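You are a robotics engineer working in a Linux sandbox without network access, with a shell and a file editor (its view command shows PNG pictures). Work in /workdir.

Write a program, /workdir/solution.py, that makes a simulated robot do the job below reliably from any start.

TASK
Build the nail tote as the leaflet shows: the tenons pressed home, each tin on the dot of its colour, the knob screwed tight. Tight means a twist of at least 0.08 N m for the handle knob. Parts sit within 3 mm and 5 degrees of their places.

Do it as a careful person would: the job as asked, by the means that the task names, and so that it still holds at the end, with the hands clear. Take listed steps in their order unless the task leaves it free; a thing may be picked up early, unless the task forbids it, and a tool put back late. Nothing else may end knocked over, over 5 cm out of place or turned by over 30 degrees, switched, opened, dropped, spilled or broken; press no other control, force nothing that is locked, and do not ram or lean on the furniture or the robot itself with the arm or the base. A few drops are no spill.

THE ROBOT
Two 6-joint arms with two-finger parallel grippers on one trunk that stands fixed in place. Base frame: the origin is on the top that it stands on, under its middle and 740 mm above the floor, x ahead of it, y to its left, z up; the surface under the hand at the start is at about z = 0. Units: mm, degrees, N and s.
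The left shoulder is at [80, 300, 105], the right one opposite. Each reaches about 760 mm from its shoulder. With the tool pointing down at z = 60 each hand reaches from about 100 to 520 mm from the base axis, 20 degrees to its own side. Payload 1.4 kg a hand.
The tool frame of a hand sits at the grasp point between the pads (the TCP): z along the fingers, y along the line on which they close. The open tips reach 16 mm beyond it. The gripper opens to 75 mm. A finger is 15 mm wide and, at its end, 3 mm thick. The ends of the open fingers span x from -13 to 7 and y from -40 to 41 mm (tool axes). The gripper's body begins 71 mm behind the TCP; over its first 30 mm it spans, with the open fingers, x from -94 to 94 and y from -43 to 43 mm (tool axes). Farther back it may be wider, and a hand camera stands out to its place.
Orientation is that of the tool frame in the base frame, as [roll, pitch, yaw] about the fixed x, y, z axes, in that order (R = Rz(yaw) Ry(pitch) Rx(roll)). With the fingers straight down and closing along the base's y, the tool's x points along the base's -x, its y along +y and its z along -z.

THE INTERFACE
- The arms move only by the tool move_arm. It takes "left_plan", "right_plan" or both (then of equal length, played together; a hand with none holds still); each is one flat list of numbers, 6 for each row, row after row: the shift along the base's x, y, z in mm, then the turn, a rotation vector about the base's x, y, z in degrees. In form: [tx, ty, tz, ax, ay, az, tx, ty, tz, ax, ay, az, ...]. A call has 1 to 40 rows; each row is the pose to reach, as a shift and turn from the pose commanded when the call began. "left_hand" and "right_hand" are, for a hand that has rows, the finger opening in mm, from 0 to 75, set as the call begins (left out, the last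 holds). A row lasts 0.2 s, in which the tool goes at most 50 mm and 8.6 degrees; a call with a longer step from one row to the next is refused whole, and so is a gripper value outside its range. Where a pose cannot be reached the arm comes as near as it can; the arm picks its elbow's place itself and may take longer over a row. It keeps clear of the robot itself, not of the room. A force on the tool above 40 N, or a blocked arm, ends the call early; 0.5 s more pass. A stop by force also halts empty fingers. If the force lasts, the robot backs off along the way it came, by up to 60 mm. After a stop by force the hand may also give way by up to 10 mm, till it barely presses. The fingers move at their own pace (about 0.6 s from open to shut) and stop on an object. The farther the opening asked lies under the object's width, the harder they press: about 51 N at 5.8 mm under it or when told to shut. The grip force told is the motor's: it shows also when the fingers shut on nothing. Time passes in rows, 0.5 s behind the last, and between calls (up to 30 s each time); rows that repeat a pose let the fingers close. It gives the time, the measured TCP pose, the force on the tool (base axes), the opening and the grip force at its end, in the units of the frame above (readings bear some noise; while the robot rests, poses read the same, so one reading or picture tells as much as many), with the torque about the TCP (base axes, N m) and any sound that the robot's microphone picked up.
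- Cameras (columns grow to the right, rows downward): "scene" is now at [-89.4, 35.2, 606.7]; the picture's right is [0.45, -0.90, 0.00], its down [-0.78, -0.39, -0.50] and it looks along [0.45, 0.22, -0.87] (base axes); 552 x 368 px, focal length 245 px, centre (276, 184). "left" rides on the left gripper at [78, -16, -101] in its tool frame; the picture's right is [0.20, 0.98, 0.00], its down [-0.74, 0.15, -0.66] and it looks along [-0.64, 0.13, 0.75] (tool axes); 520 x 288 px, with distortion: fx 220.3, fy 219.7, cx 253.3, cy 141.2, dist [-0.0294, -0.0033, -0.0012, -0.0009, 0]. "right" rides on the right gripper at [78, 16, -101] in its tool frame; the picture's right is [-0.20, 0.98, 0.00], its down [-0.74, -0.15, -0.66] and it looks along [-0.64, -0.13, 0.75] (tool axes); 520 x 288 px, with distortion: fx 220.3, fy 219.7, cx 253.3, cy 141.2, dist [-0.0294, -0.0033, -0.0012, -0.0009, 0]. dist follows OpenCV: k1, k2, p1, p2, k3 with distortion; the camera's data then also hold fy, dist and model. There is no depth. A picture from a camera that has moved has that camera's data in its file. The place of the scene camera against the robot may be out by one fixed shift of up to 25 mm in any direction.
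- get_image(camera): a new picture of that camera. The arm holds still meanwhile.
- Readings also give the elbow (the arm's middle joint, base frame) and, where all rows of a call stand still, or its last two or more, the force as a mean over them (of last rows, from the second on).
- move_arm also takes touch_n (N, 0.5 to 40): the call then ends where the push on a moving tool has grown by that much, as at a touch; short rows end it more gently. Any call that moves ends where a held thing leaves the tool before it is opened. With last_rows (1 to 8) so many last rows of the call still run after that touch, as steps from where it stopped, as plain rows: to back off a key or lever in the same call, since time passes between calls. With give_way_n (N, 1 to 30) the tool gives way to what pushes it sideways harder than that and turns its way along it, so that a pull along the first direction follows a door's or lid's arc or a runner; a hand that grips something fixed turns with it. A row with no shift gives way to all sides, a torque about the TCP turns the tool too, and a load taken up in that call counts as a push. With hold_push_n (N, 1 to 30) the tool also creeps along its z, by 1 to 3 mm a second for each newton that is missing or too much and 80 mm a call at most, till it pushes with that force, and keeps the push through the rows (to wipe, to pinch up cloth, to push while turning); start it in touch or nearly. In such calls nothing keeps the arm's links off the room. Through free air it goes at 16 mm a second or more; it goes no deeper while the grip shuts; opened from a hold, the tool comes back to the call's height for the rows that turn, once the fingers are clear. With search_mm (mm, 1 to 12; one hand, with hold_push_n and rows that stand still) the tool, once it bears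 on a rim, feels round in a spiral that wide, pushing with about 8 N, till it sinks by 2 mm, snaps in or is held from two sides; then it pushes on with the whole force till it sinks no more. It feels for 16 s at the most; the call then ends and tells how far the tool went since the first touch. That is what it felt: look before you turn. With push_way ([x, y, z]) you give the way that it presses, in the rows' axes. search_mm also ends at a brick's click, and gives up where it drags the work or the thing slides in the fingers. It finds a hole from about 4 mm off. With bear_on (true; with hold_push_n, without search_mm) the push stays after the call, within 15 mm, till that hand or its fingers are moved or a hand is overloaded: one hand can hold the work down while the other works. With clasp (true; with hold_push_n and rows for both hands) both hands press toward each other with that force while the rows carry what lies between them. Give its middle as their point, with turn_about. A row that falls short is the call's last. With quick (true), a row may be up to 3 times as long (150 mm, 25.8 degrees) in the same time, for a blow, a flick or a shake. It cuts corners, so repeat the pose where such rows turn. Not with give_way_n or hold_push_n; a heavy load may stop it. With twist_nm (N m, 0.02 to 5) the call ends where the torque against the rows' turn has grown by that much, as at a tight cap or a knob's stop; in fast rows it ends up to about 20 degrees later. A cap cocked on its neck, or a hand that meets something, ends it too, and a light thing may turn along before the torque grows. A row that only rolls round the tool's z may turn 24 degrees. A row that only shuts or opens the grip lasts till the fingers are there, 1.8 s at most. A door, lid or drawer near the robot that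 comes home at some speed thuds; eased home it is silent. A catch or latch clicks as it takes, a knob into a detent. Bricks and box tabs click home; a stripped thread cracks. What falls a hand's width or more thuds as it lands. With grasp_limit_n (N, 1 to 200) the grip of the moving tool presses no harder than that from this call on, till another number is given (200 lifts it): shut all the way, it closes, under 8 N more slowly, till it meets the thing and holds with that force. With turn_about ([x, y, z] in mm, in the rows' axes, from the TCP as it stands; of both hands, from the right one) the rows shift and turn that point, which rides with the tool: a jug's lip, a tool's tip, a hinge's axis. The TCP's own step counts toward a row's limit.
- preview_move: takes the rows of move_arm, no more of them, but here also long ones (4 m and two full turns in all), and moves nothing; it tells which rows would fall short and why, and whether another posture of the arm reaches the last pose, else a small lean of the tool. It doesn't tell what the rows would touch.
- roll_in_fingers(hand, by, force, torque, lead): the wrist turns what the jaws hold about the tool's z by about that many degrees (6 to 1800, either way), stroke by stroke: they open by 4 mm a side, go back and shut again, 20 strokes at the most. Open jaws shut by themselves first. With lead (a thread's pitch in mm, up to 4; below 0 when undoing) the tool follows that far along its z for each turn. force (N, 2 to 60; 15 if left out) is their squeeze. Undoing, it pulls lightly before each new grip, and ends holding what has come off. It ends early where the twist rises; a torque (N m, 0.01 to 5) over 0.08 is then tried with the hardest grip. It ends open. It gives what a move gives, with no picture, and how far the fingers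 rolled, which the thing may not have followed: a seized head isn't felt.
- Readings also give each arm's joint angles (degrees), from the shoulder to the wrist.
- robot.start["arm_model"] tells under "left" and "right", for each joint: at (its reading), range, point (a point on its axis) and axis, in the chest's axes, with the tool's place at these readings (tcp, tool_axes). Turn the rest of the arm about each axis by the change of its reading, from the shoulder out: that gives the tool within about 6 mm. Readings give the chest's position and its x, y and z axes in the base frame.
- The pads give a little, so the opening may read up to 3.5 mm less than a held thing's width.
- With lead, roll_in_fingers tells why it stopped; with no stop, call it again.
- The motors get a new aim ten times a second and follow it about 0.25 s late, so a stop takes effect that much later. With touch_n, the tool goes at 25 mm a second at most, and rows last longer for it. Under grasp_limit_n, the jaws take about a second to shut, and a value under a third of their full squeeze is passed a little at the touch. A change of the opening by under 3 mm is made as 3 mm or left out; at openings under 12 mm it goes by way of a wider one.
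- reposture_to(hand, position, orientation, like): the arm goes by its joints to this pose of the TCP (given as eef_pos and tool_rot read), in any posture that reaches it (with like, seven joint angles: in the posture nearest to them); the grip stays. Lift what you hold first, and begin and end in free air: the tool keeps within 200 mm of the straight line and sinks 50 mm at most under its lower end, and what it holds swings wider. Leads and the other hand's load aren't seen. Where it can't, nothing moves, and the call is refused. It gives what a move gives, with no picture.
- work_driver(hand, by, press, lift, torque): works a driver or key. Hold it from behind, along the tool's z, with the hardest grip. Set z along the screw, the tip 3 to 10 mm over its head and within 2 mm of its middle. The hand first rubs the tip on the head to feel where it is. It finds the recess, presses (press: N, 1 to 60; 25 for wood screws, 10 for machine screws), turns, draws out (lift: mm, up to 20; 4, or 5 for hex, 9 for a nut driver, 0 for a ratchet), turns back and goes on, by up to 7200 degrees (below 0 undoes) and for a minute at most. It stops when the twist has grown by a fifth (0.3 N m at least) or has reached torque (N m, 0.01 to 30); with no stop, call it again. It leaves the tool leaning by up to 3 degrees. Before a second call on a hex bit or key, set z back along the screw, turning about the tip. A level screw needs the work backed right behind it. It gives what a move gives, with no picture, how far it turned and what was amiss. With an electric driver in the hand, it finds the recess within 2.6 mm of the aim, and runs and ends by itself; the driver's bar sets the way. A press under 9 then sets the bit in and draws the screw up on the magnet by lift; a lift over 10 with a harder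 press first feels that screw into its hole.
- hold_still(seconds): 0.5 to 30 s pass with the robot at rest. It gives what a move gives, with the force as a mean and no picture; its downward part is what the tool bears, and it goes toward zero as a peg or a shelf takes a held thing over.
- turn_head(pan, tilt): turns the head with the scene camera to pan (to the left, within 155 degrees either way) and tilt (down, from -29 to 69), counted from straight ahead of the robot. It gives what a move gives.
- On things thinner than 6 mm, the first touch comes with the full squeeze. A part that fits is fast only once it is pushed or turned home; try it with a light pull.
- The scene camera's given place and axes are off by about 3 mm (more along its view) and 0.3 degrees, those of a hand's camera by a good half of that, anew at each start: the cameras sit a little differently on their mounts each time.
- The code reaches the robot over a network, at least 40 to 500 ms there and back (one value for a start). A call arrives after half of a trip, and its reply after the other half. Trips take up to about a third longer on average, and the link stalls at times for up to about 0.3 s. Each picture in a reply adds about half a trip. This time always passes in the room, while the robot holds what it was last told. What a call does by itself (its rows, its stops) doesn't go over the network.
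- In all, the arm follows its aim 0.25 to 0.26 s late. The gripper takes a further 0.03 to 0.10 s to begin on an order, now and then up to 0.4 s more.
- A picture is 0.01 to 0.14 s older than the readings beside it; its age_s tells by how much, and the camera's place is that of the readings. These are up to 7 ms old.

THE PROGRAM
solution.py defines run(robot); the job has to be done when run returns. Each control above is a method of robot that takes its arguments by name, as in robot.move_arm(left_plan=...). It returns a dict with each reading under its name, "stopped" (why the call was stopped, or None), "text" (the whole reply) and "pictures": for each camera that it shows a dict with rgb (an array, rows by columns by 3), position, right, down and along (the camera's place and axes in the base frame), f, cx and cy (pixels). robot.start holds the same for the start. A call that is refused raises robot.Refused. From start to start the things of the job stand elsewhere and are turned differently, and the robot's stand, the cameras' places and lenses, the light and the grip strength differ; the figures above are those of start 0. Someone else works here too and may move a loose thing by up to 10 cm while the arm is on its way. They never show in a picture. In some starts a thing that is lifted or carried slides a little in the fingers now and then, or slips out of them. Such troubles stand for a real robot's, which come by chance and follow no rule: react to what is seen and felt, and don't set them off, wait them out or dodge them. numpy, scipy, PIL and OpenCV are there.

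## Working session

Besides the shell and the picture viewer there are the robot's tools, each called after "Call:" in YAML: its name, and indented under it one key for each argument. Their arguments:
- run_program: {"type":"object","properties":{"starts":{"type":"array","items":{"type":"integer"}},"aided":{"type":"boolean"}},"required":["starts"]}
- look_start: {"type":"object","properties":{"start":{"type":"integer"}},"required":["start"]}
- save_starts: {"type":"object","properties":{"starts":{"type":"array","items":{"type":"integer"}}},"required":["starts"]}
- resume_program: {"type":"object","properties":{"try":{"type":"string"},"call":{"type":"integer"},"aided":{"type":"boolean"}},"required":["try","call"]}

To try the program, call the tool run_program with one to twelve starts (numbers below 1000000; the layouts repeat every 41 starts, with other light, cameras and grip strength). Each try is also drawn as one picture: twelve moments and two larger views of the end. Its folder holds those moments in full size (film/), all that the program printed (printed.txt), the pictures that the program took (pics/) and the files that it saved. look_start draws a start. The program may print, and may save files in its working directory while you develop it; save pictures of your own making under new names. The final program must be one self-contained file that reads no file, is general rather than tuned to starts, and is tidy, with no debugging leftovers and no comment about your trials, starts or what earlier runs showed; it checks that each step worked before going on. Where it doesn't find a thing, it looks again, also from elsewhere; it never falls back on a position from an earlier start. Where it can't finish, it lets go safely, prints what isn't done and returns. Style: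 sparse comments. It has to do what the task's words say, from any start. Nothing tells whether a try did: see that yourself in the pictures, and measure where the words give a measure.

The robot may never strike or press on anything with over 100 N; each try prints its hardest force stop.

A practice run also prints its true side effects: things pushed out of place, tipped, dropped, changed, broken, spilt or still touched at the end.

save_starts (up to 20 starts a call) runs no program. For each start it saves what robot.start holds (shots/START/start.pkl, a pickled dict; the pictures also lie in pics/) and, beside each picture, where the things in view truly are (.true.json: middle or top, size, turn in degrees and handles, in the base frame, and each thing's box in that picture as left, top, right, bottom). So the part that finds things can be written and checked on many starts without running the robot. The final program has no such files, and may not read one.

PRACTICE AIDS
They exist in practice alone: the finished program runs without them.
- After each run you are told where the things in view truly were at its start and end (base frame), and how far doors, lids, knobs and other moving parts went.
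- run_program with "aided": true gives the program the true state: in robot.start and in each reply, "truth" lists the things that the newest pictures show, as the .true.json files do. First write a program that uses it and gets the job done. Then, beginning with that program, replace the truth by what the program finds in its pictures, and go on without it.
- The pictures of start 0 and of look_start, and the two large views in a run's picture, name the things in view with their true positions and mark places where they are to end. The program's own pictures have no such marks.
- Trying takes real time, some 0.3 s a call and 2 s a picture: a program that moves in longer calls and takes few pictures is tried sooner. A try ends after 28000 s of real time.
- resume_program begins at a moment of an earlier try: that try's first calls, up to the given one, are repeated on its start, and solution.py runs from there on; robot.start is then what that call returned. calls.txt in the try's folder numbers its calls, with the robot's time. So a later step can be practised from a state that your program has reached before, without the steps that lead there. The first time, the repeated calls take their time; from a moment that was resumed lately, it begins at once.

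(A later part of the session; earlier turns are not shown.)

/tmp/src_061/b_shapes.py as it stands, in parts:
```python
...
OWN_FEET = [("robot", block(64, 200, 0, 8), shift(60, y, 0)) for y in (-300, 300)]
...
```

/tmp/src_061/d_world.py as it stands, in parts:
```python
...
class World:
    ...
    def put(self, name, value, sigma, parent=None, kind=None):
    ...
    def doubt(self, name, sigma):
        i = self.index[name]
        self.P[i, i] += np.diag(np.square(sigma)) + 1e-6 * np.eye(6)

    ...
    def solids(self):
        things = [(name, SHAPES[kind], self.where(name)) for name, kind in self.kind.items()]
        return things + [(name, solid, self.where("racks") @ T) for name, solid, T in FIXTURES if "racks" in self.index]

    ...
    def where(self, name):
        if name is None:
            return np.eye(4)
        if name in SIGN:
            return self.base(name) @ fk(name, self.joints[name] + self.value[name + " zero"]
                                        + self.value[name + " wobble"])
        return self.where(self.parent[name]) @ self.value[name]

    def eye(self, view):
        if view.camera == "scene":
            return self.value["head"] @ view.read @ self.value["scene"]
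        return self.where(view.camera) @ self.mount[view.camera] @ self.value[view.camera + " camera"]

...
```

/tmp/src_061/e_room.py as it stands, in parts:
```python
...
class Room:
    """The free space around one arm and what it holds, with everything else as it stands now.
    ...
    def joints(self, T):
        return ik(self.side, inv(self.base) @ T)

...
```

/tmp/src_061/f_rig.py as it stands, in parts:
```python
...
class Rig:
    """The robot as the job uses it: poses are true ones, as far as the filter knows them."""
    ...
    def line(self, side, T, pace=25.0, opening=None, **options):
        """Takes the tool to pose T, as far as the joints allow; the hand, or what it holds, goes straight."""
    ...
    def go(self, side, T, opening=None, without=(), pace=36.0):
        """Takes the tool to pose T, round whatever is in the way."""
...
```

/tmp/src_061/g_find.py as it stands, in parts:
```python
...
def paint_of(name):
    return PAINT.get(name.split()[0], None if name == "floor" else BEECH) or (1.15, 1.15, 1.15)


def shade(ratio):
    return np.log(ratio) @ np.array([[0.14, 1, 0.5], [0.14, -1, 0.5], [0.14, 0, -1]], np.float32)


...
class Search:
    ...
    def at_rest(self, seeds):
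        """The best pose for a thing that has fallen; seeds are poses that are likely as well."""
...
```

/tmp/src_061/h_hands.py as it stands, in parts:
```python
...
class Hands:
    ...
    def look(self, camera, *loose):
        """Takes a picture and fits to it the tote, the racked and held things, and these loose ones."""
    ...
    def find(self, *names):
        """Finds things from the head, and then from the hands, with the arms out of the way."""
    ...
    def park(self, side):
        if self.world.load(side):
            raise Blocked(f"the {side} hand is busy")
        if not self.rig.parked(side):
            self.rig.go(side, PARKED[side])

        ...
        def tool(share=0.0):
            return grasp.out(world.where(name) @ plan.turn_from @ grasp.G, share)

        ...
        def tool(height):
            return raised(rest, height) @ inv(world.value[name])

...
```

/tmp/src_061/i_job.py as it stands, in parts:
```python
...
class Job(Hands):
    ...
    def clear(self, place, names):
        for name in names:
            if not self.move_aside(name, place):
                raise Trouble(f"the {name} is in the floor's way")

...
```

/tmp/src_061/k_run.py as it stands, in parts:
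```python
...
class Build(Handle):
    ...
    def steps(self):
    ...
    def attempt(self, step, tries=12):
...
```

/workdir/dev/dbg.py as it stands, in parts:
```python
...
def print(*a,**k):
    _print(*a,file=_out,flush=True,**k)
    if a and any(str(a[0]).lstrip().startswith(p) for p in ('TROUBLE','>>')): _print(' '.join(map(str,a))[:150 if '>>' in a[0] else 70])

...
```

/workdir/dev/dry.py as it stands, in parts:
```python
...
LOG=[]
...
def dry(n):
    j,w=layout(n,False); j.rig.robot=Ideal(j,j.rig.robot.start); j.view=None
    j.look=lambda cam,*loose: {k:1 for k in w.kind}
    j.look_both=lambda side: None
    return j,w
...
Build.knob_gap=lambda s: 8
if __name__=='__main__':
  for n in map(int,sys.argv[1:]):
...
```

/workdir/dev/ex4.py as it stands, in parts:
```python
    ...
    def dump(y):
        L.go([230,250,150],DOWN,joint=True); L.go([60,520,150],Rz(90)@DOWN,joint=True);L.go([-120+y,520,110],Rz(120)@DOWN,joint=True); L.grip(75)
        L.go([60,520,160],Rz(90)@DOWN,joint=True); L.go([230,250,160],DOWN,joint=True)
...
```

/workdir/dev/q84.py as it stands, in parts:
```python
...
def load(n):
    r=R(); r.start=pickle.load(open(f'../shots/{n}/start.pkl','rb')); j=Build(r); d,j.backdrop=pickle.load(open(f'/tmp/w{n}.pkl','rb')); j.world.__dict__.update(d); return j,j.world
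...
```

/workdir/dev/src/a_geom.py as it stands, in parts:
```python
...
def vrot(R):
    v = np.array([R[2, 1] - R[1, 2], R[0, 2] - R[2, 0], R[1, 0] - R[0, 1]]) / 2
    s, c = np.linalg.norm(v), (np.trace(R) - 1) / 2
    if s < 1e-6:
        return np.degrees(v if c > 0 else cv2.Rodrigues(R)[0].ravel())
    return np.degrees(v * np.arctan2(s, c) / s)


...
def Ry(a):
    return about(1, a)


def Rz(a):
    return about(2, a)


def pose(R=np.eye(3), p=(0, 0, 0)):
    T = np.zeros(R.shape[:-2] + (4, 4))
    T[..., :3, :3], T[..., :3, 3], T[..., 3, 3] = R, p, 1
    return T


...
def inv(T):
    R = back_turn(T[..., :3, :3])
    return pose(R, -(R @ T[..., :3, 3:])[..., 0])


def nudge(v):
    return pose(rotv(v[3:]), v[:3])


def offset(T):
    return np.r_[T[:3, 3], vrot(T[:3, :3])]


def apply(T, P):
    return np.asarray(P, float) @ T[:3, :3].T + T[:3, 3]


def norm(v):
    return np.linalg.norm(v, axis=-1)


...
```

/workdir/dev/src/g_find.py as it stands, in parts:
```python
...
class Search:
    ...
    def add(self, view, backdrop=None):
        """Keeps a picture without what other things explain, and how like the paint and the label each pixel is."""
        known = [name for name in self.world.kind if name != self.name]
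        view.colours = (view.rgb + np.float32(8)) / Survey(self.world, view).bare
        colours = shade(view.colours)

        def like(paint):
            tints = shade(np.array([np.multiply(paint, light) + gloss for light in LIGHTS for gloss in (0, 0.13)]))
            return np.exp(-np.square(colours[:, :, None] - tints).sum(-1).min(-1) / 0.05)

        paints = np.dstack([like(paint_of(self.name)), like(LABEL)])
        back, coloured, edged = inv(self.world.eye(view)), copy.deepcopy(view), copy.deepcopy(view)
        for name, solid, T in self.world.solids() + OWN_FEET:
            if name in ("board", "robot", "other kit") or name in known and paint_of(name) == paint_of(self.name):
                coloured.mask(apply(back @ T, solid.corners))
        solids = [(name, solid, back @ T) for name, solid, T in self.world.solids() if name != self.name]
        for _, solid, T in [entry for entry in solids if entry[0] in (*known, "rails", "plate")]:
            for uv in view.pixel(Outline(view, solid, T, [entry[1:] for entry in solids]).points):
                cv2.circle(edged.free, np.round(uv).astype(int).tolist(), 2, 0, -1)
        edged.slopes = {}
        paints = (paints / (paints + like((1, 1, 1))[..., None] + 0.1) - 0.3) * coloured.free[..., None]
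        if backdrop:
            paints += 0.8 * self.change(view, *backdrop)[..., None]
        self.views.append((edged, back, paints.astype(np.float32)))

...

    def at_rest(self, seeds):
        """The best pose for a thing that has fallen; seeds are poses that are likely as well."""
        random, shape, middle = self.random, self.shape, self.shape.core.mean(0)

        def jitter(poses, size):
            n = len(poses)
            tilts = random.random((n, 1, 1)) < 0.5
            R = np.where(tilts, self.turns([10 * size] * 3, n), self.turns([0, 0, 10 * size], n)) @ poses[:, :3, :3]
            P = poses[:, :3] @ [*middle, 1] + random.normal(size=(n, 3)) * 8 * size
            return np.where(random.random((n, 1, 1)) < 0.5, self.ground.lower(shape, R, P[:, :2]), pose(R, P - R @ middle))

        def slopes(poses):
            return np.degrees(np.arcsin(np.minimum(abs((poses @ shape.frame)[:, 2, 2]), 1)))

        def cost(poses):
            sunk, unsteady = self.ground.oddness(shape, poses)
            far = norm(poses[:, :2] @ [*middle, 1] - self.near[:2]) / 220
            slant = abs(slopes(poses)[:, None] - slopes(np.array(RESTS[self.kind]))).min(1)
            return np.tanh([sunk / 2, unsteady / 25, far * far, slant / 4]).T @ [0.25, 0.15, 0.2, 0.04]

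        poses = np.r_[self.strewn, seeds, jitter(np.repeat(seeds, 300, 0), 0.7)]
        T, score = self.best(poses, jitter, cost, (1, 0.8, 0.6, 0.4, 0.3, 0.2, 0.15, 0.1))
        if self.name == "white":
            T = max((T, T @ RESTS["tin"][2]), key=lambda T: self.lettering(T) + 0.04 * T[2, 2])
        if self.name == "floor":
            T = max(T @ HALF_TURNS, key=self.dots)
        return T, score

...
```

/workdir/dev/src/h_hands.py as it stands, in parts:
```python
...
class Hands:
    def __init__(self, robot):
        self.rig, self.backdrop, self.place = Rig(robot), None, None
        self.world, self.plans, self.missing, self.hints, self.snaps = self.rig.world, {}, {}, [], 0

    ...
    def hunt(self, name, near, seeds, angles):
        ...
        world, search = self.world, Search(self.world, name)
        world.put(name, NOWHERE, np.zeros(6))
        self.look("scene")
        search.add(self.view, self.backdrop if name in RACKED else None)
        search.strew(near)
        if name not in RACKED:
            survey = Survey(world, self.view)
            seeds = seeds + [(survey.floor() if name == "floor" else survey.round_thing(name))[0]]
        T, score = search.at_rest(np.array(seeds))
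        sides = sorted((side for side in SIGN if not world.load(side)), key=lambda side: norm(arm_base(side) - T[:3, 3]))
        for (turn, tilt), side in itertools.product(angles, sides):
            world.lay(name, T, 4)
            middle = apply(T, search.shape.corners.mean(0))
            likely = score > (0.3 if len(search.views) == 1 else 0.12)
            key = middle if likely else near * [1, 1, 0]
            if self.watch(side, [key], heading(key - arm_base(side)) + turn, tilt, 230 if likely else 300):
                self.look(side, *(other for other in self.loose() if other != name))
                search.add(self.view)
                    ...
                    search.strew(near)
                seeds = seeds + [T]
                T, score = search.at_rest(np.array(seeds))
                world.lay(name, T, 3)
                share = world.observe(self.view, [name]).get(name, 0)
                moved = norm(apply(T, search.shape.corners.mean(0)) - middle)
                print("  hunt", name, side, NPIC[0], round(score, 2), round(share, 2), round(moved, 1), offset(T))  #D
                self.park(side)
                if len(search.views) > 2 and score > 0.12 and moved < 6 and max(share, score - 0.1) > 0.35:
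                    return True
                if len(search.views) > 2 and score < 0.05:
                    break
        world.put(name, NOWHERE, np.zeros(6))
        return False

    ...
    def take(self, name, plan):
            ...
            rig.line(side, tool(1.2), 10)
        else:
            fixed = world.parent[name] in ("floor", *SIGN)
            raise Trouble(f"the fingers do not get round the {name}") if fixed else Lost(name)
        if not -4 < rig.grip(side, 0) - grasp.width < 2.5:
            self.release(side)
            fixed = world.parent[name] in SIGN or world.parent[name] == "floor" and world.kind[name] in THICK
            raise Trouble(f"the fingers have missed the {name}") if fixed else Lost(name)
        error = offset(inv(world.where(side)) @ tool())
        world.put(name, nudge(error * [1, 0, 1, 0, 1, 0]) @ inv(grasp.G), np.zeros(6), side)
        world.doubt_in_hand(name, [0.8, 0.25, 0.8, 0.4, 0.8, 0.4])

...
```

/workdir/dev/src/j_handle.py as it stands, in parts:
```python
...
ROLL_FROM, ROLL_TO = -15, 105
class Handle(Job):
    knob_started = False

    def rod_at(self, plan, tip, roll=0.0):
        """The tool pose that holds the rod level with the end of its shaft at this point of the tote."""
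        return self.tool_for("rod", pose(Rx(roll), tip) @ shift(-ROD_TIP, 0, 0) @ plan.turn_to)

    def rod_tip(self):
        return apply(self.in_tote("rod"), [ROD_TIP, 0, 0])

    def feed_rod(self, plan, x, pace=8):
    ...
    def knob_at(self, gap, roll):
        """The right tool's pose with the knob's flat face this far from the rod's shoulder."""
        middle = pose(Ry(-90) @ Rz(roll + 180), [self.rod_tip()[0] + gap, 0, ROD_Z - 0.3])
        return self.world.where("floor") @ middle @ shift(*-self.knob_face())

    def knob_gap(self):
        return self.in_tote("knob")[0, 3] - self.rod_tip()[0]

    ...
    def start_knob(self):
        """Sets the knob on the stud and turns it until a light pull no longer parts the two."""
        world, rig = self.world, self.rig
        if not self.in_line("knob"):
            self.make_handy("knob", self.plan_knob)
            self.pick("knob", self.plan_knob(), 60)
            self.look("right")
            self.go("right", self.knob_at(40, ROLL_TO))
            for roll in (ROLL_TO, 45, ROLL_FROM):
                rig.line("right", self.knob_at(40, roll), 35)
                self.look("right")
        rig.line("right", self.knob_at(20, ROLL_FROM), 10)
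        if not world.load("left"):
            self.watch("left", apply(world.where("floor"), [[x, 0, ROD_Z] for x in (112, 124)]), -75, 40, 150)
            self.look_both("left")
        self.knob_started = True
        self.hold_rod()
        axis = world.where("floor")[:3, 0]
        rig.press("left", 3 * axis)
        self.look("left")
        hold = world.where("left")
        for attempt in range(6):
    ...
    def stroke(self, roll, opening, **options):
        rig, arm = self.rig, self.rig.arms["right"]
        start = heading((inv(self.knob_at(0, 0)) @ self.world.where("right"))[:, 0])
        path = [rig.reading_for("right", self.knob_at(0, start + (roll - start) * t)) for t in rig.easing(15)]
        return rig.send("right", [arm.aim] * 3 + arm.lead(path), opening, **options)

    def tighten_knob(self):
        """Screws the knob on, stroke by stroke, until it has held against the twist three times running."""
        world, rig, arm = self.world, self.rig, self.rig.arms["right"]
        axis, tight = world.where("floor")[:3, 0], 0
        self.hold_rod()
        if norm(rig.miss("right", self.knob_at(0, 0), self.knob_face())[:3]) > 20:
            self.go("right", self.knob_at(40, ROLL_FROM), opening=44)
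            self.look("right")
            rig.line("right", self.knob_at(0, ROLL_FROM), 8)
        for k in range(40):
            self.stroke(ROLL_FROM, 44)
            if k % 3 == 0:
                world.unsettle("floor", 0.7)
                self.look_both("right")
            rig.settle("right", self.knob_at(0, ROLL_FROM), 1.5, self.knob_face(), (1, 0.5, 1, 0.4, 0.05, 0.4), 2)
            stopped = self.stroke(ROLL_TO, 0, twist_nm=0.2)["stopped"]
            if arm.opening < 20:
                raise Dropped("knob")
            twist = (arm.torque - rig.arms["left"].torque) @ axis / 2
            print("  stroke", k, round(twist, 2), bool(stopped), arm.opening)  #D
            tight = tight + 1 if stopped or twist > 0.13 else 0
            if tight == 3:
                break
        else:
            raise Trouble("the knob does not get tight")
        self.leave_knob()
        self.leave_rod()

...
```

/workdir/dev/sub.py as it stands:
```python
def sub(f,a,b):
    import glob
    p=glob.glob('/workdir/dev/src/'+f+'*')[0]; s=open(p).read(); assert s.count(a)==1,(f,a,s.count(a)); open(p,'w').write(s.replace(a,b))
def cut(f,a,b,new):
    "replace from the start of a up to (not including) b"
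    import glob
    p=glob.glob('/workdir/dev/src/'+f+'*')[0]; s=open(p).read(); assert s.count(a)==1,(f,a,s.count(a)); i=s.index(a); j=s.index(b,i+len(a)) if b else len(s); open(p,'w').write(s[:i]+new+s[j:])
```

```bash
cd /workdir/dev; export OMP_NUM_THREADS=1; cat > _e.py <<'E'
from sub import *
sub('g_find','''        for name, solid, T in self.world.solids() + OWN_FEET:
            if name in ("board", "robot", "other kit") or name in known and paint_of(name) == paint_of(self.name):
                coloured''','''        alike = [name for name in known if norm(shade(paint_of(name)) - shade(paint_of(self.name))) < 0.2 and name != "floor"]
        for name, solid, T in self.world.solids() + OWN_FEET:
            if name in ("board", "robot", "other kit", *alike):
                coloured''')
sub('g_find','''    def at_rest(self, seeds):
        """The best pose for a thing that has fallen; seeds are poses that are likely as well."""''','''    def at_rest(self, seeds, misses=()):
        """The best pose for a thing that has fallen. Seeds are likely poses, the last known one first.

        Misses are places at which a hand has reached for it in vain.
        """''')
sub('g_find','''            return np.tanh([sunk / 2, unsteady / 25, far * far, slant / 4]).T @ [0.25, 0.15, 0.2, 0.04]
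''','''            swung = (self.kind == "rod") * (1 - poses[:, :, 0] @ seeds[0][:, 0])
            return np.tanh([sunk / 2, unsteady / 25, far * far, slant / 4]).T @ [0.25, 0.15, 0.2, 0.04] + 0.06 * swung + doubt(poses)
''')
sub('g_find','''        def cost(poses):
            sunk, unsteady''','''        def doubt(poses):
            return 0.2 * max(sum(norm(poses[..., :3, :] @ [*middle, 1] - P) < 18 for P in misses) - 1, 0)

        def cost(poses):
            sunk, unsteady''')
E
cat > _e2.py <<'E'
from sub import *
sub('g_find','''            return 0.2 * max(sum(norm(poses[..., :3, :] @ [*middle, 1] - P) < 18 for P in misses) - 1, 0)''','''            return 0.2 * np.maximum(sum(norm(poses[..., :3, :] @ [*middle, 1] - P) < 18 for P in misses) - 1, 0)''')
sub('g_find','''        if self.name == "white":
            T = max''','''        score += doubt(T)
        if self.name == "white":
            T = max''')
sub('h_hands','''        T, score = search.at_rest(np.array(seeds))
        sides =''','''        misses = self.misses.setdefault(name, [])
        T, score = search.at_rest(np.array(seeds), misses)
        sides =''')
sub('h_hands','''                T, score = search.at_rest(np.array(seeds))
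''','''                T, score = search.at_rest(np.array(seeds), misses)
''')
sub('h_hands','''                if len(search.views) > 2 and score > 0.12 and moved < 6 and max(share, score - 0.1) > 0.35:
                    return True
''','''                plain = max(share, score - 0.1) > 0.35 or len(search.views) > 4 and score > 0.25
                if len(search.views) > 2 and score > 0.12 and moved < 6 and plain:
                    misses.append(apply(T, search.shape.core.mean(0)))
                    return True
''')
sub('h_hands','''        self.rig, self.backdrop, self.place = Rig(robot), None, None
''','''        self.rig, self.backdrop, self.place, self.misses = Rig(robot), None, None, {}
''')
sub('h_hands','''        error = offset(inv(world.where(side)) @ tool())
''','''        self.misses.pop(name, None)
        error = offset(inv(world.where(side)) @ tool())
''')
sub('j_handle','''    knob_started = False
''','''    knob_started, lean = False, np.eye(3)
''')
sub('j_handle','''pose(Ry(-90) @ Rz(roll + 180), [self''','''pose(self.lean @ Ry(-90) @ Rz(roll + 180), [self''')
sub('j_handle','''    def knob_gap(self):''','''    def choose_lean(self):
        """Leans the tool off the rod's line, by as little as keeps the wrist clear of its limits all through a stroke."""
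        room, options = Room(self.world, "right"), []
        for pitch, yaw in itertools.product(np.arange(-4, 4.1, 0.5), repeat=2):
            self.lean = Rz(yaw) @ Ry(pitch)
            poses = [self.knob_at(gap, roll) for gap in (30, 0) for roll in (ROLL_FROM, 45, ROLL_TO)]
            slack = room.slack(room.joints(np.array(poses))).min()
            options.append((min(slack, 4) + 2 * min(slack, 2) - 0.8 * np.hypot(pitch, yaw), self.lean))
        self.lean = max(options, key=lambda option: option[0])[1]
        print("  lean", vrot(self.lean), round(max(o[0] for o in options), 1))  #D

    def knob_gap(self):''')
sub('j_handle','''            self.look("right")
            self.go("right", self.knob_at(40, ROLL_TO))
            for roll in (ROLL_TO, 45, ROLL_FROM):
                rig.line("right", self.knob_at(40, roll), 35)
                self.look("right")
''','''            self.look("right")
            self.choose_lean()
            self.go("right", self.knob_at(35, ROLL_TO))
            for roll in (ROLL_TO, 45, ROLL_FROM):
                rig.line("right", self.knob_at(35, roll), 35)
                self.look("right")
        self.choose_lean()
''')
sub('j_handle','''            self.go("right", self.knob_at(40, ROLL_FROM), opening=44)''','''            self.choose_lean()
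            self.go("right", self.knob_at(35, ROLL_FROM), opening=44)''')
sub('j_handle','for gap in (30, 0) for roll','for gap in (35, 0) for roll')
E
python3 _e.py && python3 _e2.py
cat > q86.py <<'E'
from lib import *
out=[]
for d in sorted(glob.glob('../runs/05[5-9]_*')+glob.glob('../runs/06[01]_*')):
    f=sorted(glob.glob(d+'/s[0-9]*.pkl'))
    if len(f)<60: continue
    s=pickle.load(open(f[-1],'rb'))[0]['value']; out.append({k:s[k] for k in s if k.endswith(('base','zero'))})
pickle.dump(out,open('cal.pkl','wb')); print(len(out))
for k in out[0]:
    A=np.array([offset(o[k]) if 'base' in k else o[k] for o in out]); print(k,A.mean(0).round(1),A.std(0).round(1),A.min(0).round(1),A.max(0).round(1))
print(np.corrcoef([offset(o['left base'])[0] for o in out],[offset(o['right base'])[0] for o in out])[0,1],np.corrcoef([offset(o['left base'])[1] for o in out],[offset(o['right base'])[1] for o in out])[0,1])
E
python3 q86.py
```

```text
29
left base [-14.3   3.4  -1.2   0.2  -0.7   0. ] [14.   6.6  1.7  0.2  0.3  0.1] [-40.2  -7.8  -4.9  -0.1  -1.4  -0.2] [20.2 21.3  1.4  0.6 -0.3  0.4]
left zero [-0.1  0.1 -0.4 -0.8 -0.2  0.6] [0.3 0.2 0.3 2.7 1.6 1.9] [-0.9 -0.4 -1.2 -4.8 -4.5 -3.1] [0.5 0.6 0.2 5.4 2.4 4.8]
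right base [-9.7  1.8 -1.  -0.  -1.  -0.1] [9.5 5.3 1.4 0.2 0.3 0.1] [-27.9  -7.2  -4.3  -0.6  -1.5  -0.4] [10.2 13.8  1.2  0.5 -0.5  0.1]
right zero [-0.2  0.4 -0.1  0.1 -0.5 -0.9] [0.3 0.3 0.3 1.9 1.3 1.4] [-1.1 -0.2 -0.7 -3.  -3.4 -3.8] [0.3 1.1 0.4 4.2 2.5 1.9]
0.19431415844857317 0.895692656272284
```

```bash
cd /workdir/dev; export OMP_NUM_THREADS=1; cat > mc.py <<'E'
from dry import *
def setup(seed):
    rng=np.random.default_rng(seed); n=seed%33; n={30:31,31:36,32:40}.get(n,n); j,w=dry(n); y=rng.normal(3,7)
    for s,(m,sd) in (('left',(-12,17)),('right',(-6,14))):
        w.value[s+' base']=nudge(np.r_[rng.normal(m,sd),y+rng.normal(0,2.5),rng.normal(-1,2),rng.normal([0,-.85,0],[.45,.4,.15])])
        w.value[s+' zero']=rng.normal(size=6)*[.3,.3,.4,3,1.8,1.9]
    return j,w,rng,n
if __name__=='__main__':
  for seed in eval(sys.argv[1]):
    j,w,rng,n=setup(seed); LOG.clear(); t0=time.time(); j.backdrop=True; res='ok'
    Build.hunt=lambda s,name,near,seeds,a: (s.world.put(name,seeds[0],[1]*6),True)[1]
    try:
        j.park('left'); j.park('right')
        for tag,step in list(j.steps())[1:]:
            if tag in ('end 1','long','white tin','rod','knob'): w.value['floor']=w.value['floor']@nudge(rng.normal(size=6)*[3.5,3.5,0,0,0,.9])
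            LOG.append('== '+tag); j.attempt(step)
        j.park('left'); j.park('right')
    except Exception as e: res='FAIL %s %r %s'%(tag,e,[(t.name,t.lineno) for t in traceback.extract_tb(e.__traceback__)][-5:])
    T=[l[10:40]+l[l.find('['):][-90:] for l in LOG if 'TROUBLE' in l]
    print(seed,n,res,'t=%.0f'%j.rig.reply['clock'],offset(w.where('floor'))[[0,1,5]].round(),[l[7:] for l in LOG if 'lean' in l][:1],len(T),*T[:1],flush=True)
E
(timeout 420 python3 mc.py "range(0,200,2)" > /tmp/mc0.txt 2>&1 & timeout 420 python3 mc.py "range(1,200,2)" > /tmp/mc1.txt 2>&1; wait); cat /tmp/mc0.txt /tmp/mc1.txt | wc -l; cat /tmp/mc0.txt /tmp/mc1.txt | grep -v "ok .*\] 0$" | cut -c1-330; grep -ho "\['\[.*'\]" /tmp/mc[01].txt | grep -v "^\['\[0. 0. 0.\]" | tr '\n' ' '
```

```text
40
26 26 FAIL side 2 Blocked('no hand can bring the side 2 to its place') [('<module>', 16), ('attempt', 2871), ('fit_panel', 2406), ('insert_panel', 2427)] t=380 [243.  70. -87.] [] 12 no hand can bring the side 2 t[('fit_panel', 2406), ('insert_panel', 2427)]
9 9 ok t=864 [243.  79. -91.] ['[ 0.  -1.5  0. ] 6.8'] 1 the left arm finds no way 0 [([('fit_panel', 2406), ('insert_panel', 2430), ('go', 1893), ('go', 1216)]
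['[ 0. -1.  0.] 7.2'] ['[ 0.  -0.5  0.5] 7.3'] ['[-0.  -0.5 -1. ] 6.9'] ['[ 0.  0. -1.] 7.0'] ['[ 0.  -0.5  0. ] 7.6'] ['[ 0.  -0.5  0. ] 7.6'] ['[ 0.  -1.   0.5] 6.8'] ['[ 0.  -1.5  0. ] 6.8'] ['[-0.14 -4.   -4.  ] 1.5'] ['[ 0. -1.  0.] 7.2'] ['[ 0.  -0.5  0. ] 7.6'] ['[ 0.  -1.5  0. ] 6.8'] ['[-0.04 -1.5  -3.  ] 5.3'] 
```

```bash
cd /workdir/dev; ls; cat build.sh; wc -l src/*.py
```

```text
_e.py
_e2.py
_t.py
b1.py
base0.py
bench.py
build.sh
cad1.py
cad2.py
cad3.py
cad4.py
cad5.py
cal.pkl
dbg.py
dry.py
dry2.py
dry3.py
dry4.py
ex1.py
ex10.py
ex11.py
ex12.py
ex13.py
ex14.py
ex15.py
ex16.py
ex17.py
ex18.py
ex19.py
ex2.py
ex20.py
ex21.py
ex22.py
ex23.py
ex24.py
ex25.py
ex26.py
ex27.py
ex28.py
ex29.py
ex3.py
ex4.py
ex5.py
ex6.py
ex7.py
ex8.py
ex9.py
f1.py
f2.py
f3.py
f4.py
fake.py
finger.pkl
harness.py
hq.py
k1.py
k10.py
k11.py
k2.pkl
k2.py
k3.py
k4.py
k5.py
k6.py
k7.py
k8.py
k9.py
kin.py
lib.py
log.pkl
m1.py
m2.py
m3.py
mc.py
mont.py
off.py
p1.py
p2.py
p3.py
p4.py
p5.py
p6.py
p7.py
p8.py
plot.py
q1.py
q10.py
q11.py
q12.py
q13.py
q14.py
q15.py
q16.py
q17.py
q18.py
q19.py
q2.py
q20.py
q21.py
q22.py
q23.py
q24.py
q25.py
q26.py
q27.py
q28.py
q29.py
q3.py
q30.py
q31.py
q32.py
q33.py
q34.py
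q35.py
q36.py
q37.py
q38.py
q39.py
q4.py
q40.py
q41.py
q42.py
q43.py
q44.py
q45.py
q46.py
q47.py
q48.py
q49.py
q5.py
q50.py
q51.py
q52.py
q53.py
q54.py
q55.py
q56.py
q57.py
q58.py
q59.py
q6.py
q60.py
q61.py
q62.py
q63.py
q64.py
q7.py
q70.py
q71.py
q72.py
q73.py
q74.py
q75.py
q76.py
q77.py
q8.py
q80.py
q81.py
q82.py
q83.py
q84.py
q85.py
q86.py
q9.py
reach.py
redo.py
rep.sh
src
stair.pkl
sub.py
t1.py
vis0.py
x.py
z1.py
z2.py
#!/bin/bash
# with an argument: development build (keeps the lines marked #D); without: the final file
cd /workdir/dev; if [ -n "$1" ]; then cat src/*.py dbg.py $1 > ../solution.py; else cat src/*.py | sed '/#D$/d' > ../solution.py; fi; python3 -m py_compile ../solution.py && rm -rf ../__pycache__
   195 src/a_geom.py
   173 src/b_shapes.py
   124 src/c_vision.py
   298 src/d_world.py
   162 src/e_room.py
   351 src/f_rig.py
   339 src/g_find.py
   540 src/h_hands.py
   358 src/i_job.py
   236 src/j_handle.py
   140 src/k_run.py
  2916 total
```

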